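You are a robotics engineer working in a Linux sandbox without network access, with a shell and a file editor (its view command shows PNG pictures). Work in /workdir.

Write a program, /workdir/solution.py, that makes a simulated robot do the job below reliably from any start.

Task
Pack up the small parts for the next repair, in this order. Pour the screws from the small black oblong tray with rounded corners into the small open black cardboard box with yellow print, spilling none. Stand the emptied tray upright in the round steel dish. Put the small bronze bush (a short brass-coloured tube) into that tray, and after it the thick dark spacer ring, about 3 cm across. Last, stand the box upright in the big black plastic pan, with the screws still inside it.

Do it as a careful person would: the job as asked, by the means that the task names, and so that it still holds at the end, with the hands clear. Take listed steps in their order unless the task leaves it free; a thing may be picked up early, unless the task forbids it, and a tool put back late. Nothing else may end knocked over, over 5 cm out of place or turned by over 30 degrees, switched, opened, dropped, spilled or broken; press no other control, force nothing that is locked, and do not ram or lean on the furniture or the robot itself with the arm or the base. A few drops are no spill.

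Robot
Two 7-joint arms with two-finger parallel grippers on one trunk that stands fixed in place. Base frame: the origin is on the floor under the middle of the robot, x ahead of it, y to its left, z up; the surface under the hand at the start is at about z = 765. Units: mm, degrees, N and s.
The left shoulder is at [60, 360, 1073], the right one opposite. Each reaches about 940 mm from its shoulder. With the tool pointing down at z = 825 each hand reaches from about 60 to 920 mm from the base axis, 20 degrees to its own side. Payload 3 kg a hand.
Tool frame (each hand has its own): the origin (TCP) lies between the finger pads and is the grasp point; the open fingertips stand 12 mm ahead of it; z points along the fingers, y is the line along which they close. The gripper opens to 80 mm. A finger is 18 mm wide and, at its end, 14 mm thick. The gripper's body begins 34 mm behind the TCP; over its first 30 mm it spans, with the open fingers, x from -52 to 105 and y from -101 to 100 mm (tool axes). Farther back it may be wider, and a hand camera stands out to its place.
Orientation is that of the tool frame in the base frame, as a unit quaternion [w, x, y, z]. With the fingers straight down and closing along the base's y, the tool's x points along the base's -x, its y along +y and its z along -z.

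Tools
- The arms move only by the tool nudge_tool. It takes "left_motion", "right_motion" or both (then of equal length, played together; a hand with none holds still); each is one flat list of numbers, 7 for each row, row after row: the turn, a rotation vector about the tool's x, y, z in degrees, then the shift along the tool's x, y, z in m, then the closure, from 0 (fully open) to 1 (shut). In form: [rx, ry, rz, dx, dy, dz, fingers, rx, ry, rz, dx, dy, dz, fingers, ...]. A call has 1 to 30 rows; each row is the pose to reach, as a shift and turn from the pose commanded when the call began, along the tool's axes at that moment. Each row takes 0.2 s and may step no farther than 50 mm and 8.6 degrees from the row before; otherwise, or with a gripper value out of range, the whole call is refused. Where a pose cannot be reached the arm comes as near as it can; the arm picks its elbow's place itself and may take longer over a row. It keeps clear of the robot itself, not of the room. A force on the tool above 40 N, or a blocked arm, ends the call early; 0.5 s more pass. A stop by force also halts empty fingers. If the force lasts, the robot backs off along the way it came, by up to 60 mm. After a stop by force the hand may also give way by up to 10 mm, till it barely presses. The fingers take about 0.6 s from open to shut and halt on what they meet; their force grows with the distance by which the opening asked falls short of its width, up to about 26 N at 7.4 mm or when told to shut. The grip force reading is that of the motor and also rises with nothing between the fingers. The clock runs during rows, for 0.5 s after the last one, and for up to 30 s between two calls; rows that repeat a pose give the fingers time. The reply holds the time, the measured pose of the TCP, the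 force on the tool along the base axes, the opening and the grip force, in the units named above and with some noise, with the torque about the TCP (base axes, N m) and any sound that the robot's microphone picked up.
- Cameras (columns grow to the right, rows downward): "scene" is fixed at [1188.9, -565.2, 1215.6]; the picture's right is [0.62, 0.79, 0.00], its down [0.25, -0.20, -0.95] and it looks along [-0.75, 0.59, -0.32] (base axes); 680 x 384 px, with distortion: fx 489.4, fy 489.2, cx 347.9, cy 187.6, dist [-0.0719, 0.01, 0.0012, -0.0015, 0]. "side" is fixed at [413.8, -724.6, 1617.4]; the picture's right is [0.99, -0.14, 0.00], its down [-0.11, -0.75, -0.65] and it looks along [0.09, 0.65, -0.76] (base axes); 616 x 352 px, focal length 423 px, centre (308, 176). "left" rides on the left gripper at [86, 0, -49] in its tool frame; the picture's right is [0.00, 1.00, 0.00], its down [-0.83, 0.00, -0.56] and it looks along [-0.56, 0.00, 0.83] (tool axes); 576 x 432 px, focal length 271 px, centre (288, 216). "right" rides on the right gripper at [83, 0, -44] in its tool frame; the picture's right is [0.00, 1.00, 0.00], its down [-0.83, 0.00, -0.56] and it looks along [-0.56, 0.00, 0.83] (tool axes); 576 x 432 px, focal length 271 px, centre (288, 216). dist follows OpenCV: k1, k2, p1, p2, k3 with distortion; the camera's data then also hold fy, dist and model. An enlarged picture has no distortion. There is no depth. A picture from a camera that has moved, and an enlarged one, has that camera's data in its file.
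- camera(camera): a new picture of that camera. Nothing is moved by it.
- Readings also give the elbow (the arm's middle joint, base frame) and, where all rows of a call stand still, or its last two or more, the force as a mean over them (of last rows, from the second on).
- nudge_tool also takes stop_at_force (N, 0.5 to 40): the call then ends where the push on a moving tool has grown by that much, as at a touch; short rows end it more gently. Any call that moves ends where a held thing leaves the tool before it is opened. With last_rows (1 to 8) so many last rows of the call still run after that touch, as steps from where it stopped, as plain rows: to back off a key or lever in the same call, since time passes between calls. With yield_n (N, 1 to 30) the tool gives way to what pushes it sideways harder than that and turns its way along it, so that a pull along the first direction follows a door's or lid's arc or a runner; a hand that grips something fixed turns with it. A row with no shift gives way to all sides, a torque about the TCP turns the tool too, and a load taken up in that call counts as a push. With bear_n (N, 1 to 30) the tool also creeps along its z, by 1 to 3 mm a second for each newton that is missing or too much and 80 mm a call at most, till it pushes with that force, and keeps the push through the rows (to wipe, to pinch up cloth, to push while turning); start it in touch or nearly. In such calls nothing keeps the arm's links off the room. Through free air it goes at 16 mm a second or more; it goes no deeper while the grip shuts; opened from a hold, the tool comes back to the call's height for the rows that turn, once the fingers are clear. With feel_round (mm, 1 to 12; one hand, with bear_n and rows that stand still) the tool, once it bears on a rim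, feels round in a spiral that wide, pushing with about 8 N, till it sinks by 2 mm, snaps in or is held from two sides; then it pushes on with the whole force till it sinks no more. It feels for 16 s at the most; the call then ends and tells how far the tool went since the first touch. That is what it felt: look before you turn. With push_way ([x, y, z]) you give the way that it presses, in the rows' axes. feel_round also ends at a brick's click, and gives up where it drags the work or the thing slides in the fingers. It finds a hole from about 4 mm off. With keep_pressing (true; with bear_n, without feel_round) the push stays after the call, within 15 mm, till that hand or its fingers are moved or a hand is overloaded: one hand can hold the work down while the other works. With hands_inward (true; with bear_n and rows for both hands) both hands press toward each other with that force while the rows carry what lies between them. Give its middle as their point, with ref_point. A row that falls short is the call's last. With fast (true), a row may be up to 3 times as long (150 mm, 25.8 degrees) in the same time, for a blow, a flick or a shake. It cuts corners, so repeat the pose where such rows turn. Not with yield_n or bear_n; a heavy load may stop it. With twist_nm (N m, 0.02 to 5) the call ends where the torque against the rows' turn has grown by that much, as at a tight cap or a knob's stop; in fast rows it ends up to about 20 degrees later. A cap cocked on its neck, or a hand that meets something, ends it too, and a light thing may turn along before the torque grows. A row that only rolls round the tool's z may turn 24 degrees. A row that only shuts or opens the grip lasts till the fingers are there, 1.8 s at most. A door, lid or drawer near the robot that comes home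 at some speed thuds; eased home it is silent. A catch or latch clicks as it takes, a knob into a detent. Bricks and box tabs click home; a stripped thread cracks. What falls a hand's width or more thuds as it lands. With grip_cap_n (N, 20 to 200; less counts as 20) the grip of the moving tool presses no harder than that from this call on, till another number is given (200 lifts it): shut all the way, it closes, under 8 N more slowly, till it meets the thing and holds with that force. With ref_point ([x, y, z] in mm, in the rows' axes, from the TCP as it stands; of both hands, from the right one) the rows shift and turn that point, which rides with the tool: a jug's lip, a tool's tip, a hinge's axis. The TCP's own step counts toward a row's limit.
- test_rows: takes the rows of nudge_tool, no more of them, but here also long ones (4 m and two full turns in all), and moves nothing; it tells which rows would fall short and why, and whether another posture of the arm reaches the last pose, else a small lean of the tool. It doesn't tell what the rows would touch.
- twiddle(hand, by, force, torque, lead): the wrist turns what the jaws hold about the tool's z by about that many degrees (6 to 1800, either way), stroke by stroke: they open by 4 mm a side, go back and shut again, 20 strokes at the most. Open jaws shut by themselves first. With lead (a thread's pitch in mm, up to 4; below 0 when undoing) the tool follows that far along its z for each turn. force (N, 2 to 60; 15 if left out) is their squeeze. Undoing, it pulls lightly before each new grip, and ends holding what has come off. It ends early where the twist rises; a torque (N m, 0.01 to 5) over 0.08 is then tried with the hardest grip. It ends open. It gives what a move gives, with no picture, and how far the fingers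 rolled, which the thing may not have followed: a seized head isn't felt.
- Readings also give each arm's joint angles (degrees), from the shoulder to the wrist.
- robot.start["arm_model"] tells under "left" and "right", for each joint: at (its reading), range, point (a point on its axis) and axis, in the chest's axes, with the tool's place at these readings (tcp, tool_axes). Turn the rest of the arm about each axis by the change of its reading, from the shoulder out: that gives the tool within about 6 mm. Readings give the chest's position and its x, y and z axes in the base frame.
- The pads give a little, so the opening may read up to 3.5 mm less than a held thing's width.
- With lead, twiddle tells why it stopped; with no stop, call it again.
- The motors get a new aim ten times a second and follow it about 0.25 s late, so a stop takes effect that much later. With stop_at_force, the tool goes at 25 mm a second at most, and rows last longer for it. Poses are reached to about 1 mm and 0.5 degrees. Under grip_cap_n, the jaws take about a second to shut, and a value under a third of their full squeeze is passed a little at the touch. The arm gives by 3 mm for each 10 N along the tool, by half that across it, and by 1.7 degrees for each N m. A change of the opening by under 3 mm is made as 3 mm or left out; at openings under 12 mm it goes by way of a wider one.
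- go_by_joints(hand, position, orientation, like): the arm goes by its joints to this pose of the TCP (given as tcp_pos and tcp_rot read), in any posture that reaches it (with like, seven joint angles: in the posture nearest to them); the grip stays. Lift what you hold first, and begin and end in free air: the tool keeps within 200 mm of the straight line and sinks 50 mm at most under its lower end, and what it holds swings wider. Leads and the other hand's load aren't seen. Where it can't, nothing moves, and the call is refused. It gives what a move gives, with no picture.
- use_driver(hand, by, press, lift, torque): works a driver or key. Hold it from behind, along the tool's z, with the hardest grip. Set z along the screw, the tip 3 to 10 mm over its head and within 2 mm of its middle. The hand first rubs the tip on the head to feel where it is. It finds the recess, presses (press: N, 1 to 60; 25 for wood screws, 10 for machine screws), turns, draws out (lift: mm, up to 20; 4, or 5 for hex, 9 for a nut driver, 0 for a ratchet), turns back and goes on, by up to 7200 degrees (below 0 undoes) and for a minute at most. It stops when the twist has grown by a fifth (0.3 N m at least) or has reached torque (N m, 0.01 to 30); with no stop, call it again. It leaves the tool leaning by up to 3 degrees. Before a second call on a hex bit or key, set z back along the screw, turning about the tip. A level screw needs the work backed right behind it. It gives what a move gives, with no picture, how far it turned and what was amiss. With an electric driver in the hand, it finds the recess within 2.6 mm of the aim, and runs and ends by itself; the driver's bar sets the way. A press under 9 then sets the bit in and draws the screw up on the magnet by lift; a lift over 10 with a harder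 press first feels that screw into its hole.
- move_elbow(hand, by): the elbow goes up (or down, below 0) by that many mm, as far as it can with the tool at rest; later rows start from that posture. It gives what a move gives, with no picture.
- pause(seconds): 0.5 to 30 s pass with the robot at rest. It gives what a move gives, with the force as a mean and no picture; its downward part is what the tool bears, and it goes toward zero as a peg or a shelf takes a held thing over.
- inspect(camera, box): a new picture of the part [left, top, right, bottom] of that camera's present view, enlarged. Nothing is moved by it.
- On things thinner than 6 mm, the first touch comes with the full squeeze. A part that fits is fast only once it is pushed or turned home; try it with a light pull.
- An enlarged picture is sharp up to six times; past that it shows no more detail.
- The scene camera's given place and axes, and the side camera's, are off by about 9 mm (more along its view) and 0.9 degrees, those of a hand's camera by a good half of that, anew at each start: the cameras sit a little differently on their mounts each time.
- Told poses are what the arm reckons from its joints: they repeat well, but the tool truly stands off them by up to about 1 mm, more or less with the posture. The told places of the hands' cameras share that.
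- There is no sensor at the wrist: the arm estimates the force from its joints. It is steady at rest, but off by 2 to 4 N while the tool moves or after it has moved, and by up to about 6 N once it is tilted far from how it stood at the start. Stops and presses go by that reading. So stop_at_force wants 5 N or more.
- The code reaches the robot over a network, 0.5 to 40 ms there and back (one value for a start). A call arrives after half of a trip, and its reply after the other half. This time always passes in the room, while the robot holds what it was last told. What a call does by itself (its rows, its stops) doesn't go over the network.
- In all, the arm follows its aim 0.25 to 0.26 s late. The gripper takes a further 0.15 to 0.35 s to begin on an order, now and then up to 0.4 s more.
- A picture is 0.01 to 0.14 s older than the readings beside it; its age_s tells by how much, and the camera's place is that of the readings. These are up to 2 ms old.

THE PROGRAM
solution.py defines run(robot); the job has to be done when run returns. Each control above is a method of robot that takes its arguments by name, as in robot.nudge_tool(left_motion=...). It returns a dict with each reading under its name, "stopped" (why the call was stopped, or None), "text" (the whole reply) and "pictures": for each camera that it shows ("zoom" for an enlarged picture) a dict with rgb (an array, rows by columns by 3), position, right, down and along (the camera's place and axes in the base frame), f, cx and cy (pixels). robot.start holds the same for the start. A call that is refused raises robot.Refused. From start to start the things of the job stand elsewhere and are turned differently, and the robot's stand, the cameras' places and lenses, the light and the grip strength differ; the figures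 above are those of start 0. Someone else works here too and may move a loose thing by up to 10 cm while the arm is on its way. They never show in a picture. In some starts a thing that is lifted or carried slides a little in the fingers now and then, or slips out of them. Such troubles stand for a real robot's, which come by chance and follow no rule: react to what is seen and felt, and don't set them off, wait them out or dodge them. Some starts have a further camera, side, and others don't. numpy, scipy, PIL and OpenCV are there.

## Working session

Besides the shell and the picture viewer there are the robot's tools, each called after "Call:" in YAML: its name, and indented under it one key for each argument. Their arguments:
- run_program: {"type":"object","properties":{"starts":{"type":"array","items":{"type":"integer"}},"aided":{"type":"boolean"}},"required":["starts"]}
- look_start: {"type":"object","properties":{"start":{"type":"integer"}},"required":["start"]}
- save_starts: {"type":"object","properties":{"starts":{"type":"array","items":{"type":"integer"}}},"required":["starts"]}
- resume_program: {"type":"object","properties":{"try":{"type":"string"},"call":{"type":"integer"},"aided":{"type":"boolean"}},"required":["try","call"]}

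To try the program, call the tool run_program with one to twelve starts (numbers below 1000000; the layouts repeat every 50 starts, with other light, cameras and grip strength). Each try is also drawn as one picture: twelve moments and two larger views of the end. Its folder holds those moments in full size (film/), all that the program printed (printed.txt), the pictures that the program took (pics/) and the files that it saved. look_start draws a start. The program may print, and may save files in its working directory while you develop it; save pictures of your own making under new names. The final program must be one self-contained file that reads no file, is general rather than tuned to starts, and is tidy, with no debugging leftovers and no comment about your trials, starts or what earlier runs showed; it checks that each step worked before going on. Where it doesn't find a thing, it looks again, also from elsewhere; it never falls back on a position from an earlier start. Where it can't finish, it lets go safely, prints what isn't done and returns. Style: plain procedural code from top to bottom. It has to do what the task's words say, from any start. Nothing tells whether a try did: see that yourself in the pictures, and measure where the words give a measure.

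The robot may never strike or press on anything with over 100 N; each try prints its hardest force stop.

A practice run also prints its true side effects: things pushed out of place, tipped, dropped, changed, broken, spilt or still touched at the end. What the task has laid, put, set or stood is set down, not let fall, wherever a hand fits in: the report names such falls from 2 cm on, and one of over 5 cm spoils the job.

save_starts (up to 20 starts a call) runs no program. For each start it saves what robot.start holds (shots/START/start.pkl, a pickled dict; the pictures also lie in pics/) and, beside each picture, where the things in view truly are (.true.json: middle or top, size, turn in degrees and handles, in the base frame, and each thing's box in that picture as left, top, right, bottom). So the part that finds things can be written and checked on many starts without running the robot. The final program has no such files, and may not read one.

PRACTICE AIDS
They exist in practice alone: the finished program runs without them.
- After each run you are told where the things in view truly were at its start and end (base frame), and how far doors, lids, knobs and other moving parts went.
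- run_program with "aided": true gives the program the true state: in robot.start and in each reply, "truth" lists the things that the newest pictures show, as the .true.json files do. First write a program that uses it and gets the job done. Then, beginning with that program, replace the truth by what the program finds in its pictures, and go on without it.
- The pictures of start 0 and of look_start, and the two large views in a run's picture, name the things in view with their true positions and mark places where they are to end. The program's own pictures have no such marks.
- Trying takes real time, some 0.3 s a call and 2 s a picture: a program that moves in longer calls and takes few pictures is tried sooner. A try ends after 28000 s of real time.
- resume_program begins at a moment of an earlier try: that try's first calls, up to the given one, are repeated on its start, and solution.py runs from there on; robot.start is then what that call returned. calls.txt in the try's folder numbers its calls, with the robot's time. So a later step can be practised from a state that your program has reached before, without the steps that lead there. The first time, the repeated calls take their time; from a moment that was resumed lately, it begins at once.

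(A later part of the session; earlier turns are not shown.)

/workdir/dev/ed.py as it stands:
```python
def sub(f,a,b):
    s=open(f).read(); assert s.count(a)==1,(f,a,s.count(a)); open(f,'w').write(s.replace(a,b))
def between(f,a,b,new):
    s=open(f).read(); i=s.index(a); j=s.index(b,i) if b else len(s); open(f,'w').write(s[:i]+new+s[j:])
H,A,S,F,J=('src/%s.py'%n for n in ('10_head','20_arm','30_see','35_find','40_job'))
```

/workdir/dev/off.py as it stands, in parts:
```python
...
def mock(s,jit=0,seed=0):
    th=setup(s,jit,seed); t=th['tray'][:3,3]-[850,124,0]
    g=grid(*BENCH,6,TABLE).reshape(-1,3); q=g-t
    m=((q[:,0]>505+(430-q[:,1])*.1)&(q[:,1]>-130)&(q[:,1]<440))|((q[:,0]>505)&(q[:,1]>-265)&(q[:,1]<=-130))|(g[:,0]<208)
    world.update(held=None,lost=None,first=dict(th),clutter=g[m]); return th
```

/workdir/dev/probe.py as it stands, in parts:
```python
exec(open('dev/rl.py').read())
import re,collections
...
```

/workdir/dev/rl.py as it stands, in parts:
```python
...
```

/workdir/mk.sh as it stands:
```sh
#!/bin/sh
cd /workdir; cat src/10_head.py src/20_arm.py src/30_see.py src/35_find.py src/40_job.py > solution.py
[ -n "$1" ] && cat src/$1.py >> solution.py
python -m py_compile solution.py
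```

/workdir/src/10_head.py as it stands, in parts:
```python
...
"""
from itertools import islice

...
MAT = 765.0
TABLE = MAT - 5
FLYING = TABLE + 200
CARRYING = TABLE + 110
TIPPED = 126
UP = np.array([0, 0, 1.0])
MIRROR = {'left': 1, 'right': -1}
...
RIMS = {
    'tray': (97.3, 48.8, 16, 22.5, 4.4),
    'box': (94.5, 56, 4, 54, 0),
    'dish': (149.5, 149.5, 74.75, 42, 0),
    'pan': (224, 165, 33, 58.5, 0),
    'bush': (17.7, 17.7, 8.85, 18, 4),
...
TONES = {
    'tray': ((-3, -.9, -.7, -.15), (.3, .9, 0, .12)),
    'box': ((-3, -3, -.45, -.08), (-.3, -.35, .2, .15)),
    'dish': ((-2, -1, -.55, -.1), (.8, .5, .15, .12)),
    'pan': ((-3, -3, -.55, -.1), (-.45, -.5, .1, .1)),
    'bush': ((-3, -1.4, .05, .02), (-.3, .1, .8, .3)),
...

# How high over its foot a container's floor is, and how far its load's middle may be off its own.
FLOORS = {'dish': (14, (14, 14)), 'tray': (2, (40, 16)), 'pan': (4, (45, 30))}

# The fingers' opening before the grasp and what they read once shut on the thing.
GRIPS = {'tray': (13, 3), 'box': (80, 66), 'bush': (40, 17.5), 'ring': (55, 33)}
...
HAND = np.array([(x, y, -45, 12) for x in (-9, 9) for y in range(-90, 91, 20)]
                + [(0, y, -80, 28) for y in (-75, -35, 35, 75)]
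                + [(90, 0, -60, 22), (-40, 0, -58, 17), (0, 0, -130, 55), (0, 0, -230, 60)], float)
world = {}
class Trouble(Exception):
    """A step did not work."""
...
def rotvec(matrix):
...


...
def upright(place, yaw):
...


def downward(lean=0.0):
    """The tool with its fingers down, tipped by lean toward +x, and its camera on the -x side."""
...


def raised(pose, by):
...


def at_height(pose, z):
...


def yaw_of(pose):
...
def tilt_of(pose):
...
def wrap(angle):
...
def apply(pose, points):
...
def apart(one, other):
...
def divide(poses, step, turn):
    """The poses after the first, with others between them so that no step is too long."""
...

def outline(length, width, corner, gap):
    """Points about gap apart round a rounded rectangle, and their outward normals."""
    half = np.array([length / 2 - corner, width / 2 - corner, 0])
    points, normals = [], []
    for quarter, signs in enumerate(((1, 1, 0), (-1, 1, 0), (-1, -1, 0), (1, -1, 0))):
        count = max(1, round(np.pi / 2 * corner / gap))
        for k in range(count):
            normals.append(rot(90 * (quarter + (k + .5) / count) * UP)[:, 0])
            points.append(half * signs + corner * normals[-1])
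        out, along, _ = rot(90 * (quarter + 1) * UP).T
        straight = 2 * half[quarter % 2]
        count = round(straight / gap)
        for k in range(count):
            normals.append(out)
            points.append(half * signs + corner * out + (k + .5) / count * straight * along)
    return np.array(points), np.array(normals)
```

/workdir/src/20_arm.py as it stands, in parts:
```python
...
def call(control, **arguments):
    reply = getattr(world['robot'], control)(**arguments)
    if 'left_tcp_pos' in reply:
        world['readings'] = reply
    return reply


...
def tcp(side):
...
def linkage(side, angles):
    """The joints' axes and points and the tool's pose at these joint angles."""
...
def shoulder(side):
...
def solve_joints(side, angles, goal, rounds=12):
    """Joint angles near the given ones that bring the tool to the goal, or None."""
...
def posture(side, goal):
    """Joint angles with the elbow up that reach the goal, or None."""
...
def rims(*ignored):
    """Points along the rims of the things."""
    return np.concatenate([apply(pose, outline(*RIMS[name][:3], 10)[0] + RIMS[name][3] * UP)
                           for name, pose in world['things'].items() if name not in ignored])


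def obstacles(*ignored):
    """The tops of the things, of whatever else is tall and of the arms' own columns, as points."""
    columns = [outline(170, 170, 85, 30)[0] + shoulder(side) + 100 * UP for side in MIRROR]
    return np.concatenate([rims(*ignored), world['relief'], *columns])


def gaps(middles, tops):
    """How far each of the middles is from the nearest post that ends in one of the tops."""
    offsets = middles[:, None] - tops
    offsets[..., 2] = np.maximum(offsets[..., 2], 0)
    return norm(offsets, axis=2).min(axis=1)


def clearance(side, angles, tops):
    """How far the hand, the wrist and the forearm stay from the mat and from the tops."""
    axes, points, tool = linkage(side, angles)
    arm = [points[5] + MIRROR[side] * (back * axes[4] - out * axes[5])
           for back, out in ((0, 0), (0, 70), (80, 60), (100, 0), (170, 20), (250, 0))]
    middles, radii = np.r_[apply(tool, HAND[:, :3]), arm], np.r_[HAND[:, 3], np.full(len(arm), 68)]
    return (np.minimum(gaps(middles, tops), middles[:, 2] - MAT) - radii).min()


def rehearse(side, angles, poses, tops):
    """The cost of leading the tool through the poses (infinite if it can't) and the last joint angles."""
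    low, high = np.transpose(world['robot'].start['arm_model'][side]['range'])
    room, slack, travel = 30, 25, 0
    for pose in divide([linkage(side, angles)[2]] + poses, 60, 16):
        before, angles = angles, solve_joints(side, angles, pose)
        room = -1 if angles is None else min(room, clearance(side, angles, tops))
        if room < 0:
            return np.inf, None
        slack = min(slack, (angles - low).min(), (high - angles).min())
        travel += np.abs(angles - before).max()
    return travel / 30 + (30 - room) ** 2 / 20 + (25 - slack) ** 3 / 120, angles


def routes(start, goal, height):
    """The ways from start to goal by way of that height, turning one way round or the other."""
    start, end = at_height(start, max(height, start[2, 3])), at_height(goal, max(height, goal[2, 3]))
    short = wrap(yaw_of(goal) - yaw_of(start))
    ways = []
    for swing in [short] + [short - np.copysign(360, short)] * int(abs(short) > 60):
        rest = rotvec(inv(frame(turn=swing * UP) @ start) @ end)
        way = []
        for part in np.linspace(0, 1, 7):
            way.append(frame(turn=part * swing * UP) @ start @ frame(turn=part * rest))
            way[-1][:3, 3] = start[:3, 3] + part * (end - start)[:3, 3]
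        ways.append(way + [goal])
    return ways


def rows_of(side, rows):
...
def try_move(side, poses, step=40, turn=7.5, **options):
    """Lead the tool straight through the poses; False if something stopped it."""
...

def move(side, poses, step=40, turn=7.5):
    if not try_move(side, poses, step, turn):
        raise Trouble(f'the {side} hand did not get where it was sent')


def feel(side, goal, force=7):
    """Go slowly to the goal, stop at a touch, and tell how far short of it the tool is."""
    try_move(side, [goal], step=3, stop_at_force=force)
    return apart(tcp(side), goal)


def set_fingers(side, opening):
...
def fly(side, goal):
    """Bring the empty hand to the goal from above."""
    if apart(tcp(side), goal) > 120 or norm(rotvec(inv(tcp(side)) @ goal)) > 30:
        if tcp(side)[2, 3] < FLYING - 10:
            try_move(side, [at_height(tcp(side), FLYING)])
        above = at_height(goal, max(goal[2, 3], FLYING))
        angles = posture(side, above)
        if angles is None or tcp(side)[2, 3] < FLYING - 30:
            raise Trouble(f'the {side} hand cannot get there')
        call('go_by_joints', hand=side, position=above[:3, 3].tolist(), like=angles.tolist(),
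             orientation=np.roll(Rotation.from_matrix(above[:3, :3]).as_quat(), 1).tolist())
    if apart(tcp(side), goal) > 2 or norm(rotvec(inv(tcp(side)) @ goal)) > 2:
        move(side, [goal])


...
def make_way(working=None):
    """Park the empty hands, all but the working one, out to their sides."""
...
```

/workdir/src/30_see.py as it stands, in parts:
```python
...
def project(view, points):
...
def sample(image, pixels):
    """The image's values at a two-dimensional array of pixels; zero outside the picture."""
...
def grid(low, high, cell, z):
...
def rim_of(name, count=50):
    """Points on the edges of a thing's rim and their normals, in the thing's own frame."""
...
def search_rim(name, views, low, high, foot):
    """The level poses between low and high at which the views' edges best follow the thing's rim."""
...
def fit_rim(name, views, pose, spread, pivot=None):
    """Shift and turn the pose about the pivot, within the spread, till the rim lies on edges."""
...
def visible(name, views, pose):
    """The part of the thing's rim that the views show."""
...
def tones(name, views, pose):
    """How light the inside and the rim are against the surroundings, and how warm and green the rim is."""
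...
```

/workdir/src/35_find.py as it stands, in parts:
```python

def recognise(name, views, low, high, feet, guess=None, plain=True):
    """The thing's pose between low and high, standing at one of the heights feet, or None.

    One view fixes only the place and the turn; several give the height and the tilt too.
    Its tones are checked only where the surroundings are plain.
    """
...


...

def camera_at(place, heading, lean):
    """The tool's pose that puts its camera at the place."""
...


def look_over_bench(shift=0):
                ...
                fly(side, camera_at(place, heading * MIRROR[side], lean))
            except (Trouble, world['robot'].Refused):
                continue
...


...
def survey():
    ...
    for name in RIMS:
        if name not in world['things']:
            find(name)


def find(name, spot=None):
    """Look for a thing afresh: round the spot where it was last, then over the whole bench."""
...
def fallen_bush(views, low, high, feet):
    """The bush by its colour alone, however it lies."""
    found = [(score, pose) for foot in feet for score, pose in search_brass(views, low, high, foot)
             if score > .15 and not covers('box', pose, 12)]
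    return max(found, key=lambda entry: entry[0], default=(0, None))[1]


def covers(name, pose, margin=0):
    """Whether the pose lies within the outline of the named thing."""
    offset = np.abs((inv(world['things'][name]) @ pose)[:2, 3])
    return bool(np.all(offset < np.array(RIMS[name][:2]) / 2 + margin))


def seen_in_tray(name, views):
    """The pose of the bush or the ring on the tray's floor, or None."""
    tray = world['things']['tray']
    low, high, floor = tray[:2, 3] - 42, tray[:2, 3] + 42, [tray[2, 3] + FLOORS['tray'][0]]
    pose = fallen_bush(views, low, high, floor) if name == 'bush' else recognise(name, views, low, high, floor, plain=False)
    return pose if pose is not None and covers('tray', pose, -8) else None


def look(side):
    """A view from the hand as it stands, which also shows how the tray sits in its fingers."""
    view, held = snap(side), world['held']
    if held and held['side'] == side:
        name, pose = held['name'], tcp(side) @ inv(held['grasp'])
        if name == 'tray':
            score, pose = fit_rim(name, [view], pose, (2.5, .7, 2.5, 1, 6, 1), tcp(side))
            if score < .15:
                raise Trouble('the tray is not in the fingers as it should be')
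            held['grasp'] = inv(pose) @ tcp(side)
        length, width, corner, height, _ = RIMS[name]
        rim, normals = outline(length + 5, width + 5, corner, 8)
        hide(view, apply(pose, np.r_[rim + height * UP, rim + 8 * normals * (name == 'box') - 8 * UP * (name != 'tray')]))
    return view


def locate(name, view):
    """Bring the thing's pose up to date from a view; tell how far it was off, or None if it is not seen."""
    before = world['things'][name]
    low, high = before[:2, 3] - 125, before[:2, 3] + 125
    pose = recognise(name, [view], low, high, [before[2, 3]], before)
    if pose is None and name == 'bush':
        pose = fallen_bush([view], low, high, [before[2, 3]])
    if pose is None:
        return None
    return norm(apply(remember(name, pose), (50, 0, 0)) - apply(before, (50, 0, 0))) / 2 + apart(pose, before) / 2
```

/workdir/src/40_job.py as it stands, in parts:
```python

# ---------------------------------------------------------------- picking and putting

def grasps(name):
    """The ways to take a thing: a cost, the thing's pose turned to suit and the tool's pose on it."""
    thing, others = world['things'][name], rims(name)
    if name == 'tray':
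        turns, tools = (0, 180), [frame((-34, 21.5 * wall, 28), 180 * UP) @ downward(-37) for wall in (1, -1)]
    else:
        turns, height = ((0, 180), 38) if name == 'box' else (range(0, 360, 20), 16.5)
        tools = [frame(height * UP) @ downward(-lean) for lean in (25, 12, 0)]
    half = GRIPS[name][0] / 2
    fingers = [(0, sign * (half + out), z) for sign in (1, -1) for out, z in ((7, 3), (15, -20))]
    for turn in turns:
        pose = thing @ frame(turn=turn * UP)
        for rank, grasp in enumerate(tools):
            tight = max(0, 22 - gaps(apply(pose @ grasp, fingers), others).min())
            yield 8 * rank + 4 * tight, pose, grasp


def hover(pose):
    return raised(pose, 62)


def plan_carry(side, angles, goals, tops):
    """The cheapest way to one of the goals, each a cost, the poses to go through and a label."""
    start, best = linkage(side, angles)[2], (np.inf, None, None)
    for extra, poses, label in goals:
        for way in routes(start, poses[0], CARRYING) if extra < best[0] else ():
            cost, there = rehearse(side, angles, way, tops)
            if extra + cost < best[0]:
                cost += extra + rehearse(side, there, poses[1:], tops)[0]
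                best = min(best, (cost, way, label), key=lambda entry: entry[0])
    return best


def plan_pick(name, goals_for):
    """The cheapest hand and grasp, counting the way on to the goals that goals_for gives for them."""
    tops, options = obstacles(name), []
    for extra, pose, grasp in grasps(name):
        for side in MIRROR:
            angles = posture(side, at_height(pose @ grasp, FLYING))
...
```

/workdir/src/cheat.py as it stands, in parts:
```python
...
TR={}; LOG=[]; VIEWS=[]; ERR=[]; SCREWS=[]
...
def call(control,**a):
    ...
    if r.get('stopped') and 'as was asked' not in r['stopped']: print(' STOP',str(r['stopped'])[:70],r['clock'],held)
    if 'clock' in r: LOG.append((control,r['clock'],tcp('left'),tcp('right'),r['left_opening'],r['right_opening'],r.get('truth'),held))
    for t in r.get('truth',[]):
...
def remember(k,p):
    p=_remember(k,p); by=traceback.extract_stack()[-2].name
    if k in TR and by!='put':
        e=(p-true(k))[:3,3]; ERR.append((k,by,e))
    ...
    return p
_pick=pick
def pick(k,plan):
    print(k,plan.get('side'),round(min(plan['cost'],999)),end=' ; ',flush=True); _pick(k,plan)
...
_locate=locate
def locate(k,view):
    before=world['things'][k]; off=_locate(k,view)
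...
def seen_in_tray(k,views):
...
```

```bash
cd /workdir && python - <<'E'
exec(open('dev/ed.py').read())
# ---- head
sub(H,"'tray': ((-3, -.9, -.7, -.15)","'tray': ((-3, -1.5, -.7, -.15)")
between(H,"# How high over its foot a container's","# The fingers' opening",'''# What each thing is to end in, how high over its foot that container's floor is, and how far
# a load's middle may be off the container's.
HOMES = {'tray': 'dish', 'bush': 'tray', 'ring': 'tray', 'box': 'pan'}
FLOORS = {'dish': 14, 'tray': 2, 'pan': 4}
LEEWAY = {'dish': (16, 16), 'tray': (40, 16), 'pan': (48, 32)}

''')
# ---- arm
between(A,"def obstacles(","def routes(",'''def gaps(middles, tops):
    """How far each of the middles is from the nearest post that ends in one of the tops."""
    offsets = middles[:, None] - tops
    offsets[..., 2] = np.maximum(offsets[..., 2], 0)
    return norm(offsets, axis=2).min(axis=1, initial=1000)


def clearance(side, angles, tops, bulk):
    """How far the arm stays from the mat, the tops and the robot, and a load of that bulk from tall things."""
    axes, points, tool = linkage(side, angles)
    arm = [points[5] + MIRROR[side] * (back * axes[4] - out * axes[5])
           for back, out in ((0, 0), (0, 70), (80, 60), (100, 0), (170, 20), (250, 0))]
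    middles, radii = np.r_[apply(tool, HAND[:, :3]), arm], np.r_[HAND[:, 3], np.full(len(arm), 68)]
    own = shoulder(side)
    posts = (own, 85), (own * (1, -1, 1), 150), (own * (0, 0, 1), 100)
    room = np.min([gaps(middles, tops), middles[:, 2] - MAT] + [gaps(middles, [top]) - girth for top, girth in posts], 0)
    return min((room - radii).min(), gaps(tool[None, :3, 3], world['relief'])[0] - bulk)


def alike(one, other):
    return apart(one, other) < 35 and norm(rotvec(inv(one) @ other)) < 11


def rehearse(side, angles, poses, *handled):
    """The cost of leading the tool through the poses (infinite if it can't) and the last joint angles."""
    low, high = np.transpose(world['robot'].start['arm_model'][side]['range'])
    tops, bulk = np.r_[rims(*handled), world['relief']], RIMS[handled[0]][0] / 2 + 35
    room, slack, travel = 30, 25, 0
    for pose in divide([linkage(side, angles)[2]] + poses, 60, 16):
        before, angles = angles, solve_joints(side, angles, pose)
        room = -1 if angles is None else min(room, clearance(side, angles, tops, bulk))
        if room < 0:
            return np.inf, None
        slack = min(slack, (angles - low).min(), (high - angles).min())
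        travel += np.abs(angles - before).max()
    setbacks = sum(cost for failed, cost in world['failed'][side] if any(alike(failed, pose) for pose in poses[-6:]))
    return travel / 30 + (30 - room) ** 2 / 20 + (25 - slack) ** 3 / 120 + setbacks, angles


''')
sub(A,"""    return np.concatenate([apply(pose, outline(*RIMS[name][:3], 10)[0] + RIMS[name][3] * UP)
""","""    return np.concatenate([apply(pose, outline(*RIMS[name][:3], 10)[0] + RIMS[name][3] * UP)
""")
sub(H,"def outline(","@cache\ndef outline(")
sub(H,"from itertools","from functools import cache\nfrom itertools")
between(A,"def move(","def feel(",'''def shun(side, pose, cost=50):
    """Make later plans keep away from a pose of the tool that did not work."""
    world['failed'][side].append((pose, cost))


def holding():
    return world['held'] is not None and float(reading(world['held']['side'], 'opening')) > 1.3


def check_load():
    if world['held'] and not holding():
        raise Trouble(f"the {world['held']['name']} has slipped out of the fingers")


def move(side, poses, step=40, turn=7.5):
    if not try_move(side, poses, step, turn):
        check_load()
        shun(side, poses[-1])
        raise Trouble(f'the {side} hand did not get where it was sent')


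''')
sub(A,"""        call('go_by_joints', hand=side, position=above[:3, 3].tolist(), like=angles.tolist(),
             orientation=np.roll(Rotation.from_matrix(above[:3, :3]).as_quat(), 1).tolist())
""","""        call('go_by_joints', hand=side, position=above[:3, 3].tolist(), like=angles.tolist(),
             orientation=np.roll(Rotation.from_matrix(above[:3, :3]).as_quat(), 1).tolist())
""")
sub(A,"""    reply = getattr(world['robot'], control)(**arguments)
""","""    try:
        reply = getattr(world['robot'], control)(**arguments)
    except world['robot'].Refused as refusal:
        raise Trouble(f'{control} was refused ({refusal})') from None
""")
# ---- find
between(F,"def recognise(","def camera_at",'''def covers(name, pose, margin=0):
    """Whether the pose lies within the outline of the named thing."""
    offset = np.abs((inv(world['things'][name]) @ pose)[:2, 3])
    return bool(np.all(offset < np.array(RIMS[name][:2]) / 2 + margin))


def looks_like(name, views, pose):
    """Whether the tones suit the thing; inside a container only the hues tell."""
    found, (least, most) = tones(name, views, pose), TONES[name]
    inside = any(covers(other, pose) for other in FLOORS if other != name and other in world['things'])
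    return not ((found < least) | (found > most))[2 * inside:].any()


def recognise(name, views, low, high, feet, guess=None):
    """The thing's pose between low and high, standing at one of the heights feet; None if in doubt.

    One view fixes only the place and the turn; several give the height and the tilt too.
    A thing that is not where it is guessed to be has to show more clearly.
    """
    oblong, loose = RIMS[name][0] > RIMS[name][1], len(views) > 1 and len(feet) > 1
    found = sorted((entry for foot in feet for entry in search_rim(name, views, low, high, foot)),
                   key=lambda entry: -entry[0])
    starts = list(islice((pose for score, pose in found if score > .14 and looks_like(name, views, pose)), 3))
    best, result = 0, None
    for start in starts + [guess] * (guess is not None):
        score, pose = fit_rim(name, views, start, (2, 2, 4 * loose, 5 * loose, 5 * loose, 2 * oblong))
        shown = visible(name, views, pose)
        if guess is not None and apart(pose, guess) < 8:
            sure = score > .2
        elif looks_like(name, views, pose):
            sure = score > (.26 if oblong else .2) and shown > .55
        else:
            continue
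        if score * np.sqrt(shown) > best:
            best, result = score * np.sqrt(shown), pose if sure else None
    return result


def at_home(name):
    """Whether the thing, as last seen, stands in the container that it is to end in."""
    things, home = world['things'], HOMES.get(name)
    if name not in things or home not in things or (world['held'] and world['held']['name'] == name):
        return False
    within = inv(things[home]) @ things[name]
    return bool(np.all(np.abs(within[:2, 3]) < LEEWAY[home]) and abs(within[2, 3] - FLOORS[home]) < 7
                and tilt_of(within) < 8)


def remember(name, pose):
    """Keep the thing's pose, turned as much like its last one as its shape allows; its load goes along."""
    things = world['things']
    if name in things:
        turn = wrap(yaw_of(things[name]) - yaw_of(pose))
        pose = pose @ frame(turn=UP * (turn if RIMS[name][0] == RIMS[name][1] else 180 * round(turn / 180)))
        for load in [load for load, home in HOMES.items() if home == name and at_home(load)]:
            remember(load, pose @ inv(things[name]) @ things[load])
    things[name] = pose
    return pose


''')
s=open(F).read().replace("except (Trouble, world['robot'].Refused):","except Trouble:"); open(F,'w').write(s)
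sub(F,"""        if name not in world['things']:
            find(name)
""","""        if name not in world['things']:
            find(name)
    world['first'] = dict(world['things'])
""")
sub(F,"if score > .15 and not covers('box', pose, 12)]","if score > .15 and not ('box' in world['things'] and covers('box', pose, 12))]")
s=open(F).read(); i=s.rindex('def covers('); j=s.index('def look(side)'); open(F,'w').write(s[:i]+'''def seen_in_tray(name, views):
    """The pose of the bush or the ring on the tray's floor, or None."""
    tray = world['things']['tray']
    low, high, floor = tray[:2, 3] - 42, tray[:2, 3] + 42, [tray[2, 3] + FLOORS['tray']]
    pose = recognise(name, views, low, high, floor)
    if pose is None and name == 'bush':
        pose = fallen_bush(views, low, high, floor)
    return pose if pose is not None and covers('tray', pose, -8) else None


'''+s[j:])
between(F,"def locate(",None,'''def locate(name, view):
    """Bring the thing's pose up to date from a view; tell how far it was off, or None if it is not seen."""
    before = world['things'][name]
    if at_home(name):
        locate(HOMES[name], view)
    guess = world['things'][name]
    low, high = guess[:2, 3] - 125, guess[:2, 3] + 125
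    if at_home(name) and HOMES[name] == 'tray':
        pose = seen_in_tray(name, [view])
    else:
        pose = recognise(name, [view], low, high, [guess[2, 3]], guess)
        if pose is None and name == 'bush':
            pose = fallen_bush([view], low, high, [guess[2, 3]])
    if pose is None:
        return None
    corners = rim_of(name)[0]
    return norm(apply(remember(name, pose), corners) - apply(before, corners), axis=1).mean()


def miss(name, spot=None):
    """Note that the thing has to be looked for, round the spot or where it was last."""
    world['lost'][name] = world['things'][name][:3, 3] if spot is None else spot


def screws_left(view):
    """Whether something sharp-cornered lies toward the far end of the held tray."""
    tray = tcp(world['held']['side']) @ inv(world['held']['grasp'])
    grey = np.log(cv2.GaussianBlur(np.float32(view['rgb']).mean(axis=2), (0, 0), 1) + 25)
    cells = grid((-15, -15), (38, 16), 1, 6)
    floor = norm(np.maximum(np.abs(cells[..., :2]) - (28, 5), 0), axis=2) < 10
    return sample(cv2.cornerMinEigenVal(grey, 7), project(view, apply(tray, cells)))[floor].max() > .02
''')
open(J,'w').write('''

# ---------------------------------------------------------------- picking and putting

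def grasps(name):
    """The ways to take a thing: a cost, the thing's pose turned to suit and the tool's pose on it."""
    thing, others = world['things'][name], rims(name)
    if name == 'tray':
        turns, tools = (0, 180), [frame((-34, 21.5 * wall, 28), 180 * UP) @ downward(-37) for wall in (1, -1)]
    else:
        turns, height = ((0, 180), 38) if name == 'box' else (range(0, 360, 20), 16.5)
        tools = [frame(height * UP) @ downward(-lean) for lean in (25, 12, 0)]
    half = GRIPS[name][0] / 2
    fingers = [(0, sign * (half + out), z) for sign in (1, -1) for out, z in ((7, 3), (15, -20))]
    for turn in turns:
        pose = thing @ frame(turn=turn * UP)
        for rank, grasp in enumerate(tools):
            tight = max(0, 22 - gaps(apply(pose @ grasp, fingers), others).min())
            yield 8 * rank + 4 * tight, pose, grasp


def hover(pose):
    return raised(pose, 62)


def plan_carry(side, angles, goals, *handled):
    """The cheapest way to one of the goals, each a cost, the poses to go through and a label."""
    start, best = linkage(side, angles)[2], (np.inf, None, None)
    for extra, poses, label in goals:
        for way in routes(start, poses[0], CARRYING) if extra < best[0] else ():
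            cost, there = rehearse(side, angles, way, *handled)
            if extra + cost < best[0]:
                cost += extra + rehearse(side, there, poses[1:], *handled)[0]
                best = min(best, (cost, way, label), key=lambda entry: entry[0])
    return best


def plan_onward(goals_for):
    held = world['held']
    return plan_carry(held['side'], reading(held['side'], 'joint angles'), goals_for(held), held['name'])


def plan_pick(name, goals_for=None):
    """The cheapest hand and grasp, counting the way on to the goals that goals_for gives for them."""
    options = []
    for extra, pose, grasp in grasps(name):
        for side in MIRROR:
            angles = posture(side, at_height(pose @ grasp, FLYING))
            if angles is not None:
                cost, angles = rehearse(side, angles, [pose @ grasp, hover(pose @ grasp)], name)
                options.append({'cost': cost + extra, 'side': side, 'pose': pose, 'grasp': grasp, 'angles': angles})
    best = {'cost': np.inf}
    for option in sorted(options, key=lambda option: option['cost']):
        if option['cost'] < best['cost']:
            if goals_for:
                option['cost'] += plan_carry(option['side'], option['angles'], goals_for(option), name)[0]
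            best = min(best, option, key=lambda option: option['cost'])
    return best


def pick(name, plan):
    if plan['cost'] == np.inf:
        miss(name)
        raise Trouble(f'there is no way to take the {name}')
    side, grasp, (opening, width) = plan['side'], plan['grasp'], GRIPS[name]
    world['things'][name] = plan['pose']
    make_way(side)
    set_fingers(side, opening)
    for _ in range(4):
        fly(side, hover(world['things'][name] @ grasp))
        off = locate(name, look(side))
        if off is None:
            miss(name)
            raise Trouble(f'the {name} is not where it was')
        if off > 25:
            raise Trouble(f'the {name} has been moved')
        if off < 6:
            break
    goal = world['things'][name] @ grasp
    move(side, [hover(goal), raised(goal, 32)], 15)
    if feel(side, goal) > 2.5 or abs(set_fingers(side, 0) - width) > 1.5 + width / 8:
        set_fingers(side, opening)
        shun(side, goal, 15)
        miss(name)
        raise Trouble(f'the fingers did not close on the {name}')
    world['held'] = {'side': side, 'name': name, 'grasp': grasp}
    move(side, [raised(goal, 12)], 6)
    move(side, [hover(goal)], 15)


def carry(target, goals_for):
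    """Carry the held thing over the target, wherever that is by then; give the chosen goal's label."""
    side, settled = world['held']['side'], target is None
    for _ in range(5):
        _, way, label = plan_onward(goals_for)
        if way is None:
            raise Trouble(f"there is no way to carry the {world['held']['name']} on")
        move(side, way, 25, 6)
        check_load()
        off = 0 if settled else locate(target, look(side))
        if off is None:
            settled = look_past_load(target) < 6
        elif off < 10:
            return label
    raise Trouble(f'the {target} does not stay in place')


def look_past_load(target):
    """Step aside with the held thing till the target shows; tell how far that was off."""
    side = world['held']['side']
    start, outward = tcp(side), np.copysign(1, inv(world['held']['grasp'])[1, 3])
    for aside, height in ((80, 50), (130, 120), (-100, 120)):
        try_move(side, [raised(start @ frame((0, aside * outward, 0)), height)], 25)
        check_load()
        off = locate(target, look(side))
        if off is not None:
            return off
    miss(target)
    raise Trouble(f'the {target} is not where it was')


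def placing(target, places):
    """Goals for standing a thing at one of the places, each a cost and a pose in the target's frame."""
    def goals_for(hold):
        base = world['things'][target] if target else np.eye(4)
        over = {'tray': 48, 'dish': 55, 'pan': 85, None: 40}[target]
        return [(cost, [raised(base @ place @ hold['grasp'], over), base @ place @ hold['grasp']], place)
                for cost, place in places]
    return goals_for


def put(target, places):
    """Stand the held thing at one of the places and let go; give the hand's view of it."""
    held = world['held']
    side, name = held['side'], held['name']
    place = carry(target, placing(target, places))
    pose = world['things'][target] @ place if target else place
    goal = pose @ held['grasp']
    move(side, [at_height(goal, tcp(side)[2, 3]), raised(goal, 28)], 15)
    short = feel(side, raised(goal, -8)) - 8
    check_load()
    if not -6.5 < short < (25 if name == 'box' else 12):
        shun(side, goal, 15)
        raise Trouble(f'the {name} did not come to stand where it should')
    set_fingers(side, float(reading(side, 'opening')) + {'tray': 10, 'box': 14}.get(name, 6))
    world['held'] = None
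    remember(name, pose)
    move(side, [raised(tcp(side), 26)], 8)
    move(side, [raised(tcp(side), 45)], 20)
    confirm(side, name)
    return side


def confirm(side, *names):
    """Check in a picture that the things are where they are thought to be."""
    view = look(side)
    for name in names:
        if locate(name, view) is None:
            miss(name)
            raise Trouble(f'the {name} is not where it should be')


def free_places(name, near):
    """Poses on the bare table with room for the thing and the fingers, those nearest to a point first."""
    clutter = world['clutter'][norm(world['clutter'] - world['first'][name][:3, 3], axis=1) > 80]
    spots = grid((240, -400), (600, 450), 20, TABLE).reshape(-1, 3)
    half, others = np.maximum(np.array(RIMS[name][:2]) / 2, 28), rims(name)
    for spot in sorted(spots, key=lambda spot: norm(spot - near)):
        close = clutter[norm(clutter - spot, axis=1) < 100]
        for yaw in range(0, 180, 20) if not any(covers(other, frame(spot)) for other in FLOORS) else ():
            pose = upright(spot, yaw)
            if all((np.abs(apply(inv(pose), points)[:, :2]) > half + margin).any(axis=1).all()
                   for points, margin in ((close, 17), (others, (25, 45)))):
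                yield pose


def handy_places(name):
    """Free places that both hands reach."""
    poses = islice(free_places(name, (410, 0, TABLE)), 0, 120, 7)
    return [(0, pose @ frame(turn=turn * UP)) for pose in poses for turn in (0, 180)]


def set_down():
    put(None, handy_places(world['held']['name']))


def bring_home(name, places):
    """Stand the thing in its container, by way of a stop on the table where no one grasp will do."""
    goals_for = placing(HOMES[name], places)
    if world['held'] and (world['held']['name'] != name or plan_onward(goals_for)[1] is None):
        set_down()
    if not world['held']:
        plan = plan_pick(name, goals_for)
        if plan['cost'] == np.inf:
            pick(name, plan_pick(name, placing(None, handy_places(name))))
            set_down()
            plan = plan_pick(name, goals_for)
        pick(name, plan)
    return put(HOMES[name], places)


# ---------------------------------------------------------------- pouring

def pouring(box, turn, grasp, angles):
    """The tool's poses that tip the tray by these angles, its far lip over the middle of the box."""
    poses = []
    for angle in angles:
        height = RIMS['box'][3] + 14 + np.interp(angle, (0, 30, 90), (35, 25, 0))
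        lip = upright(box[:3, 3] + height * UP, yaw_of(box) + turn) @ frame((-6, 0, 0), (0, angle, 0))
        poses.append(lip @ frame((-45, 0, -22)) @ grasp)
    return poses


def pour_goals(hold, box=None):
    """Goals for pouring across the box, or nearly so."""
    box = world['things']['box'] if box is None else box
    return [(abs(skew) / 2, pouring(box, across + skew, hold['grasp'], np.linspace(0, TIPPED, 7)), across + skew)
            for skew in (0, -12, 12, -24, 24) for across in (90, 270)]


def box_places(hold, limit):
    """Free places of the box at which the pour would cost less than the limit."""
    side, places = hold['side'], []
    for box in free_places('box', world['things']['box'][:3, 3]):
        x, y, _ = box[:3, 3] - shoulder(side)
        for goal in pour_goals(hold, box)[:2]:
            swing = wrap(yaw_of(box) + goal[2] - np.degrees(np.arctan2(y, x))) * MIRROR[side]
            if 470 < np.hypot(x, y) < 640 and 55 < swing < 150:
                cost = hold['cost'] + plan_carry(side, hold['angles'], [goal], 'tray', 'box')[0]
                places += [(cost, box), (cost, box @ frame(turn=180 * UP))] * int(cost < limit)
        if len(places) >= 24:
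            break
    return sorted(places, key=lambda entry: entry[0])[:8]


def take_tray():
    """Take up the tray for the pour; where the box stands badly for it, stand the box elsewhere first."""
    plan, bare = plan_pick('tray', pour_goals), plan_pick('tray')
    if bare['cost'] + 55 < plan['cost']:
        places = box_places(bare, plan['cost'] - 30)
        shift = plan_pick('box', placing(None, places))
        if shift['cost'] < np.inf:
            pick('box', shift)
            put(None, places)
            plan = plan_pick('tray', pour_goals)
    pick('tray', plan)


def tip(turn, angle, pace):
    """Tip the held tray over the box from where it is to that angle; False if it does not get there."""
    side, grasp = world['held']['side'], world['held']['grasp']
    angles = np.linspace(tilt_of(tcp(side) @ inv(grasp)), angle, 7)[1:]
    there = try_move(side, pouring(world['things']['box'], turn, grasp, angles), 15, pace)
    check_load()
    return there


def pour():
    if world['held'] and (world['held']['name'] != 'tray' or plan_onward(pour_goals)[1] is None):
        set_down()
    if not world['held']:
        take_tray()
    side, turn = world['held']['side'], carry('box', pour_goals)
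    poses = pouring(world['things']['box'], turn, world['held']['grasp'], np.linspace(0, TIPPED, 13))
    if 'every row is in reach' not in call('test_rows', **{side + '_motion': rows_of(side, poses)})['text']:
        shun(side, poses[-1], np.inf)
        raise Trouble('the arm cannot tip the tray from this side')
    for most in (TIPPED, TIPPED + 12):
        tip(turn, 35, 3)
        if (locate('box', look(side)) or 0) > 15:
            raise Trouble('the box has been moved')
        if tip(turn, 95, 4):
            tip(turn, most, 1.5)
        tip(turn, 35, 7)
        if not screws_left(look(side)):
            world['poured'] = True
            return
    shun(side, poses[-1])
    raise Trouble('there are screws left in the tray')


# ---------------------------------------------------------------- the other steps

def stand_tray():
    bring_home('tray', [(0, upright(FLOORS['dish'] * UP, turn)) for turn in range(0, 360, 20)])


def put_bush():
    bring_home('bush', [(0, upright((15 * end, 0, FLOORS['tray']), turn)) for end in (1, -1) for turn in (90, 270)])


def along_tray(name):
    return (inv(world['things']['tray']) @ world['things'][name])[0, 3]


def shove_bush():
    """With shut fingers, slide the bush to the tray's end so that the ring has room."""
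    tray, best = world['things']['tray'], (np.inf, None, None)
    for side, turn, lean in product(MIRROR, (90, 270), (25, 12)):
        tool = upright(19.5 * UP, turn) @ downward(-lean)
        angles = posture(side, at_height(tray @ tool, FLYING))
        if angles is not None:
            cost = rehearse(side, angles, [tray @ tool], 'bush', 'tray')[0] + apart(tcp(side), tray) / 50 - lean / 3
            best = min(best, (cost, side, tool), key=lambda entry: entry[0])
    _, side, tool = best
    if side is None:
        raise Trouble('there is no way to reach into the tray')
    make_way(side)
    set_fingers(side, 0)
    fly(side, raised(tray @ tool, 50))
    confirm(side, 'bush')
    tray, along = world['things']['tray'], along_tray('bush')
    end = np.copysign(1, along)
    start, finish = (tray @ frame((x * end, 0, 0)) @ tool for x in (max(abs(along) - 32, -25), 12.5))
    move(side, [raised(start, 50), raised(start, 26)], 15)
    if feel(side, start) < 2.5:
        feel(side, finish)
    move(side, [frame(tray[:3, :3] @ (-5 * end, 0, 0)) @ tcp(side)], 5)
    move(side, [raised(tcp(side), 50)], 12)
    confirm(side, 'bush')


def put_ring():
    if abs(along_tray('bush')) < 31:
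        if world['held']:
            set_down()
        shove_bush()
    x = -np.copysign(9.5, along_tray('bush'))
    confirm(bring_home('ring', [(0, upright((x, 0, FLOORS['tray']), turn)) for turn in (90, 270)]), 'bush')


def stand_box():
    bring_home('box', [(abs(skew) / 3 + abs(x) / 2, upright((x, 0, FLOORS['pan']), turn + skew))
                       for x, skew in ((0, 0), (0, -15), (0, 15), (-22, 0), (22, 0)) for turn in (0, 180)])


def recover():
    """After a trouble: get clear of the things and look for whatever has gone astray."""
    if world['held'] and not holding():
        miss(world['held']['name'], tcp(world['held']['side'])[:3, 3])
        world['held'] = None
    for side in MIRROR:
        if tcp(side)[2, 3] < CARRYING - 5:
            try_move(side, [at_height(tcp(side), CARRYING)], 15)
    for name, spot in list(world['lost'].items()):
        find(name, spot)
        del world['lost'][name]


def not_done():
    """The steps that are still to do, in their order."""
    steps = [('find the things', survey, 'first' in world),
             ('pour the screws into the box', pour, world['poured']),
             ('stand the tray in the dish', stand_tray, at_home('tray')),
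             ('put the bush into the tray', put_bush, at_home('bush')),
             ('put the ring into the tray', put_ring, at_home('ring')),
             ('stand the box in the pan', stand_box, at_home('box'))]
    return [(task, step) for task, step, done in steps if not done]


def run(robot):
    world.update(robot=robot, readings=robot.start, things={}, lost={}, wood={}, held=None, poured=False,
                 closure={side: 0.0 for side in MIRROR}, failed={side: [] for side in MIRROR},
                 mount={side: np.eye(4) for side in MIRROR})
    troubled = False
    for _ in range(22):
        try:
            if troubled:
                recover()
            troubled = False
            if not not_done():
                break
            not_done()[0][1]()
        except Trouble as trouble:
            print(f'Trouble: {trouble}.')
            troubled = True
    try:
        if holding():
            set_down()
        make_way()
    except Trouble as trouble:
        print(f'The hands are not clear: {trouble}.')
    left = [task for task, _ in not_done()] + [f'find the {name} again' for name in world['lost']]
    print('Not done: ' + '; '.join(left) + '.' if left else 'The job is done.')
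''')
sub(H,"import islice","import islice, product")
# ---- dbg
D='src/dbg.py'
sub(D,"r.get('truth'),held))","r.get('truth'),held,{s:(r[s+'_joint angles'],r[s+'_force']) for s in MIRROR}))")
sub(D,"""    if 'clock' in r:""","""    for line in r['text'].split('\\n'):
        if 'out of reach' in line or 'would fall short' in line: print(' REACH',line[:210],r.get('clock'))
    if 'clock' in r:""")
sub(D,"if k in TR and by!='put':","if k in TR and by not in('put','remember','_remember') and traceback.extract_stack()[-3].name!='remember':")
sub(D,"_pick=pick\n","""_locate0=locate
def locate(k,view):
    view['note'].setdefault('asks',[]).append(k); off=_locate0(k,view)
    if off is None: print(' none',k,len(VIEWS)-1)
    return off
_pick=pick
""")
E
cat src/dbg.py > src/cheat.py; cat >> src/cheat.py <<'E'
def yerr(k,p):
    return 0 if RIMS[k][0]==RIMS[k][1] else abs((yaw_of(p)-TR[k]['yaw']+90)%180-90)
E
sed -i "s/world.update(held=None,lost=None,/world.update(held=None,lost={},failed={'left':[],'right':[]},/" dev/off.py
cat > dev/plan_all.py <<'E'
exec(open('dev/rl.py').read())
from multiprocessing import Pool
JIT=int(sys.argv[1]); SEED=int(sys.argv[2]) if len(sys.argv)>2 else 0
LOGS=[]; ANG={}
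def reading(side,name): return ANG[side]
def pick(name,p):
    LOGS.append('| %s %s %.0f'%(name,p.get('side','?')[0],p['cost']))
    if p['cost']==np.inf: raise Trouble()
    world['things'][name]=p['pose']; world['held']=dict(side=p['side'],name=name,grasp=p['grasp']); ANG[p['side']]=p['angles']
def put(target,places):
    h=world['held']; c,way,pl=plan_onward(placing(target,places)); LOGS.append('>%s %.0f'%(target,c))
    if way is None: raise Trouble()
    world['held']=None; remember(h['name'],world['things'][target]@pl if target else pl)
def confirm(*a): pass
def shove_bush(): world['things']['bush']=world['things']['tray']@frame((34*np.sign(along_tray('bush')),0,2))
def one(s):
    th=mock(s,JIT,SEED); t=time.time(); LOGS.clear()
    try:
        take_tray(); h=world['held']; side=h['side']
        c,way,lab=plan_onward(pour_goals); a=rehearse(side,ANG[side],way,'tray')[1]
        LOGS.append('pour %.0f s%d'%(c,(lab-90+45)%180-45))
        for q in pouring(th['box'],lab,h['grasp'],np.r_[np.linspace(0,TIPPED,14),np.linspace(TIPPED,35,14)]): a=solve_joints(side,a,q,30)
        ANG[side]=a; stand_tray(); put_bush(); put_ring(); stand_box()
    except Trouble: LOGS.append('FAIL')
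    return '%d '%s+' '.join(LOGS)+' t%.0f'%(time.time()-t)
with Pool(2) as P:
    for r in P.imap(one,range(50)): print(r,flush=True)
E
cat > /tmp/f.sh <<'E'
awk '{m=0; for(i=2;i<=NF;i++) if($i=="inf"||$i=="FAIL"||($i+0>90 && $(i-2)!="tray")) m=1; if($3=="box") r++; if(gsub(/>None/,">None")>($3=="box")) m=1; if(m) print} END{print r" relocations"}'
E
./mk.sh dbg; export OMP_NUM_THREADS=1 OPENBLAS_NUM_THREADS=1; python dev/plan_all.py 0 > /tmp/p0.txt; sh /tmp/f.sh < /tmp/p0.txt
```

```text
0 | box r 192 >None 188 | tray l 187 pour 97 s0 >dish 8 | bush r 40 >tray 6 | ring r 35 >tray 18 | box l 28 >pan 11 t20
5 | box r 79 >None 78 | tray l 76 pour 44 s0 >dish 8 | bush r 16 >tray 6 | ring r 98 >tray 17 | box r 23 >pan 22 t21
13 | box r 190 >None 189 | tray l 187 pour 98 s0 >dish 8 | bush r 19 >tray 6 | ring l 46 >tray 42 | box l 22 >pan 13 t16
15 | tray r 39 pour 38 s12 >None 3 | tray r 8 >dish 7 | bush l 82 >tray 41 | ring r 17 >tray 7 | box r 24 >pan 23 t9
16 | tray l 202 pour 105 s-12 >dish 8 | bush r 18 >tray 6 | ring r 63 >tray 19 | box l 24 >pan 23 t21
18 | box l 40 >None 31 | tray r 30 pour 29 s0 >dish 8 | bush r 19 >tray 17 | ring r 92 >tray 54 | box r 24 >pan 23 t15
19 | box l 86 >None 77 | tray l 76 pour 44 s0 >dish 8 | bush r 19 >tray 18 | ring l 129 >tray 73 | box r 22 >pan 13 t19
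23 | box l 190 >None 189 | tray l 187 pour 97 s0 >dish 8 | bush r 15 >tray 6 | ring l 21 >tray 20 | box l 22 >pan 13 t21
25 | tray r 48 pour 39 s-24 >dish 11 | bush l 19 >tray 18 | ring l 198 >tray 97 | box r 24 >pan 23 t17
26 | box l 79 >None 78 | tray l 76 pour 44 s0 >dish 8 | bush r 21 >tray 4 | ring r 93 >tray 53 | box r 22 >pan 13 t20
30 | box l 103 >None 74 | tray l 72 pour 42 s0 >dish 8 | bush r 17 >tray 7 | ring r 27 >tray 12 | box l 22 >pan 22 t22
31 | box l 78 >None 77 | tray l 76 pour 44 s0 >dish 8 | bush r 21 >tray 19 | ring l 119 >tray 108 | box r 79 >pan 77 t28
34 | box l 33 >None 32 | tray r 32 pour 23 s0 >dish 10 | bush r 18 >tray 5 | ring l 127 >tray 75 | box r 95 >pan 94 t28
35 | box r 35 >None 33 | tray r 33 pour 24 s0 >dish 11 | bush l 19 >tray 18 | ring r 64 >tray 24 | box r 108 >pan 107 t25
37 | box l 35 >None 34 | tray r 32 pour 23 s0 >dish 9 | bush l 15 >tray 6 | ring r 18 >tray 18 | box r 179 >pan 178 t20
39 | tray r 38 pour 29 s0 >dish 9 | bush r 31 >tray 6 | ring ? inf FAIL t6
40 | tray l 195 pour 105 s12 >dish 7 | bush r 15 >tray 6 | ring l 49 >tray 33 | box l 23 >pan 14 t29
41 | tray ? inf FAIL t4
45 | box r 190 >None 189 | tray l 188 pour 98 s0 >dish 8 | bush r 19 >tray 18 | ring r 48 >tray 17 | box r 26 >pan 25 t37
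47 | box l 77 >None 76 | tray l 74 pour 42 s0 >dish 8 | bush r 15 >tray 6 | ring l 98 >tray 65 | box r 22 >pan 22 t21
48 | box l 190 >None 190 | tray l 187 pour 98 s0 >dish 8 | bush r 21 >tray 19 | ring r 76 >tray 44 | box r 23 >pan 22 t30
49 | tray l 188 pour 98 s0 >dish 9 | bush r 21 >tray 11 | ring l 67 >tray 65 | box r 23 >pan 14 t45
37 relocations
```

```bash
cd /workdir && cat > /tmp/a.py <<'E'
exec(open('dev/rl.py').read())
def parts(side,angles,poses,*handled):
    low, high = np.transpose(world['robot'].start['arm_model'][side]['range']); out=[]
    for pose in divide([linkage(side, angles)[2]] + poses, 60, 16):
        angles=solve_joints(side,angles,pose)
        if angles is None: return 'noIK',None
        axes, points, tool = linkage(side, angles)
        arm = [points[5] + MIRROR[side] * (back * axes[4] - out * axes[5]) for back, out in ((0, 0), (0, 70), (80, 60), (100, 0), (170, 20), (250, 0))]
        m, r = np.r_[apply(tool, HAND[:, :3]), arm], np.r_[HAND[:, 3], np.full(len(arm), 68)]; own=shoulder(side)
        out.append([(gaps(m,rims(*handled))-r).min(),(gaps(m,world['relief'])-r).min(),(m[:,2]-MAT-r).min()]+[(gaps(m,[t])-g-r).min() for t,g in ((own, 85), (own * (1, -1, 1), 150), (own * (0, 0, 1), 100))]+[gaps(tool[None,:3,3],world['relief'])[0]]+list(np.minimum(angles-low,high-angles)))
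    return np.min(out,0).round().astype(int).tolist(),angles
print('rims relief mat own other trunk tcp-relief slacks')
for s in (0,5,26,41,49,1,10):
    th=mock(s)
    for extra,pose,g in list(grasps('tray')):
      for side in MIRROR:
        a=posture(side,at_height(pose@g,FLYING))
        if a is None: continue
        r,a=parts(side,a,[pose@g,hover(pose@g)],'tray')
        if a is None: continue
        print(s,side,np.sign(g[1,3]),round(yaw_of(pose)),r)
        if min(r[:6])<0: continue
        best=None
        for e,poses,lab in pour_goals(dict(grasp=g)):
            for way in routes(linkage(side,a)[2],poses[0],CARRYING):
                r1,b=parts(side,a,way,'tray')
                if b is None: continue
                r2,b=parts(side,b,poses[1:],'tray')
                if b is None: continue
                k=min(r1[7:]+r2[7:]+r1[:1]+r2[:6]+r1[3:6])-e/4
                if best is None or k>best[0]: best=(k,lab,r1,r2)
        print('      ',best and best[1:])
E
python /tmp/a.py
```

```text
rims relief mat own other trunk tcp-relief slacks
0 left 1.0 -28 [168, 28, 33, 298, 535, 407, 252, 160, 40, 149, 80, 155, 34, 3]
       (270, [74, 46, 109, 56, 355, 186, 158, 102, 50, 96, 12, 101, 28, 3], [18, 177, 12, 63, 42, 112, 268, 96, 34, 66, 13, 106, 35, 7])
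0 left -1.0 -28 [148, 58, 33, 294, 497, 380, 263, 153, 42, 153, 79, 152, 32, 3]
       (102, [72, 90, 109, 256, 40, -15, 240, 50, 30, 91, 58, 124, 31, 4], [2, 144, 12, 86, 56, -17, 300, 21, 36, 68, 8, 24, 71, 47])
5 left 1.0 -28 [202, 25, 33, 321, 533, 402, 252, 151, 29, 156, 57, 155, 45, 5]
       (270, [62, 63, 109, 150, 129, -117, 173, 14, 39, 96, 21, 86, 15, 7], [57, 151, 13, 154, 129, -77, 279, 14, 27, 78, 22, 99, 31, 35])
5 left -1.0 -28 [177, 46, 33, 318, 499, 383, 263, 148, 31, 158, 60, 157, 42, 11]
       (270, [61, 80, 109, 170, 114, -123, 209, 17, 41, 96, 25, 109, 20, 12], [57, 180, 13, 176, 109, -76, 317, 19, 23, 85, 27, 99, 32, 40])
26 left 1.0 -28 [168, 25, 33, 321, 533, 402, 252, 151, 29, 156, 56, 155, 45, 5]
       (294, [64, 66, 109, 234, -13, -92, 212, 26, 36, 92, 48, 133, 32, 7], [42, 83, 12, 234, 1, -69, 340, 28, 44, 92, 48, 80, 57, 54])
26 left -1.0 -28 [153, 46, 33, 319, 500, 383, 263, 148, 31, 158, 60, 157, 43, 11]
       (294, [62, 81, 109, 250, -29, -72, 243, 34, 37, 96, 55, 139, 34, 12], [56, 111, 12, 253, -12, -38, 358, 37, 45, 98, 57, 78, 60, 60])
41 left 1.0 -28 [137, 26, 33, 303, 502, 384, 252, 152, 39, 154, 76, 153, 35, 4]
       (246, [57, 67, 109, 274, -58, 4, 242, 59, 22, 98, 41, 129, 34, 6], [-19, 143, 12, 202, -51, 7, 403, 47, 30, 99, 35, 26, 74, 55])
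41 left -1.0 -28 [107, 45, 33, 300, 468, 363, 263, 147, 40, 157, 78, 156, 33, 11]
       None
49 left 1.0 -28 [187, 28, 33, 317, 565, 422, 252, 158, 32, 151, 62, 155, 43, 3]
       (90, [69, 68, 109, 282, 68, 67, 240, 70, 29, 102, 62, 135, 37, 5], [57, 95, 12, 202, 79, 64, 332, 60, 36, 101, 35, 37, 73, 53])
49 left -1.0 -28 [151, 57, 33, 313, 528, 399, 263, 153, 34, 155, 66, 153, 40, 3]
       (90, [75, 90, 109, 290, 107, 91, 259, 75, 25, 101, 51, 134, 38, 5], [57, 60, 12, 219, 113, 90, 314, 67, 33, 102, 42, 39, 78, 55])
1 left 1.0 -28 [217, 25, 33, 321, 533, 402, 252, 151, 29, 156, 56, 155, 45, 5]
       (114, [65, 66, 109, 274, -36, -10, 229, 55, 32, 99, 63, 136, 38, 7], [42, 89, 12, 208, -14, -3, 351, 48, 38, 99, 37, 46, 75, 53])
1 left -1.0 -28 [204, 46, 33, 318, 499, 383, 263, 148, 31, 158, 60, 157, 43, 11]
       (114, [69, 81, 109, 284, -9, 21, 253, 63, 31, 103, 66, 138, 39, 12], [56, 63, 12, 226, 10, 26, 339, 58, 37, 104, 45, 49, 78, 55])
10 left 1.0 -28 [177, 25, 33, 321, 533, 402, 252, 151, 29, 156, 56, 155, 45, 5]
       (270, [75, 66, 109, 288, 19, 53, 234, 69, 28, 102, 52, 130, 40, 7], [34, 195, 12, 162, 23, 37, 373, 48, 35, 99, 24, 11, 63, 53])
10 left -1.0 -28 [159, 46, 33, 318, 499, 383, 263, 148, 31, 158, 60, 157, 43, 11]
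       (270, [75, 81, 109, 294, 60, 79, 255, 74, 26, 104, 43, 132, 41, 12], [34, 154, 12, 186, 60, 64, 344, 57, 34, 103, 29, 18, 64, 52])
```

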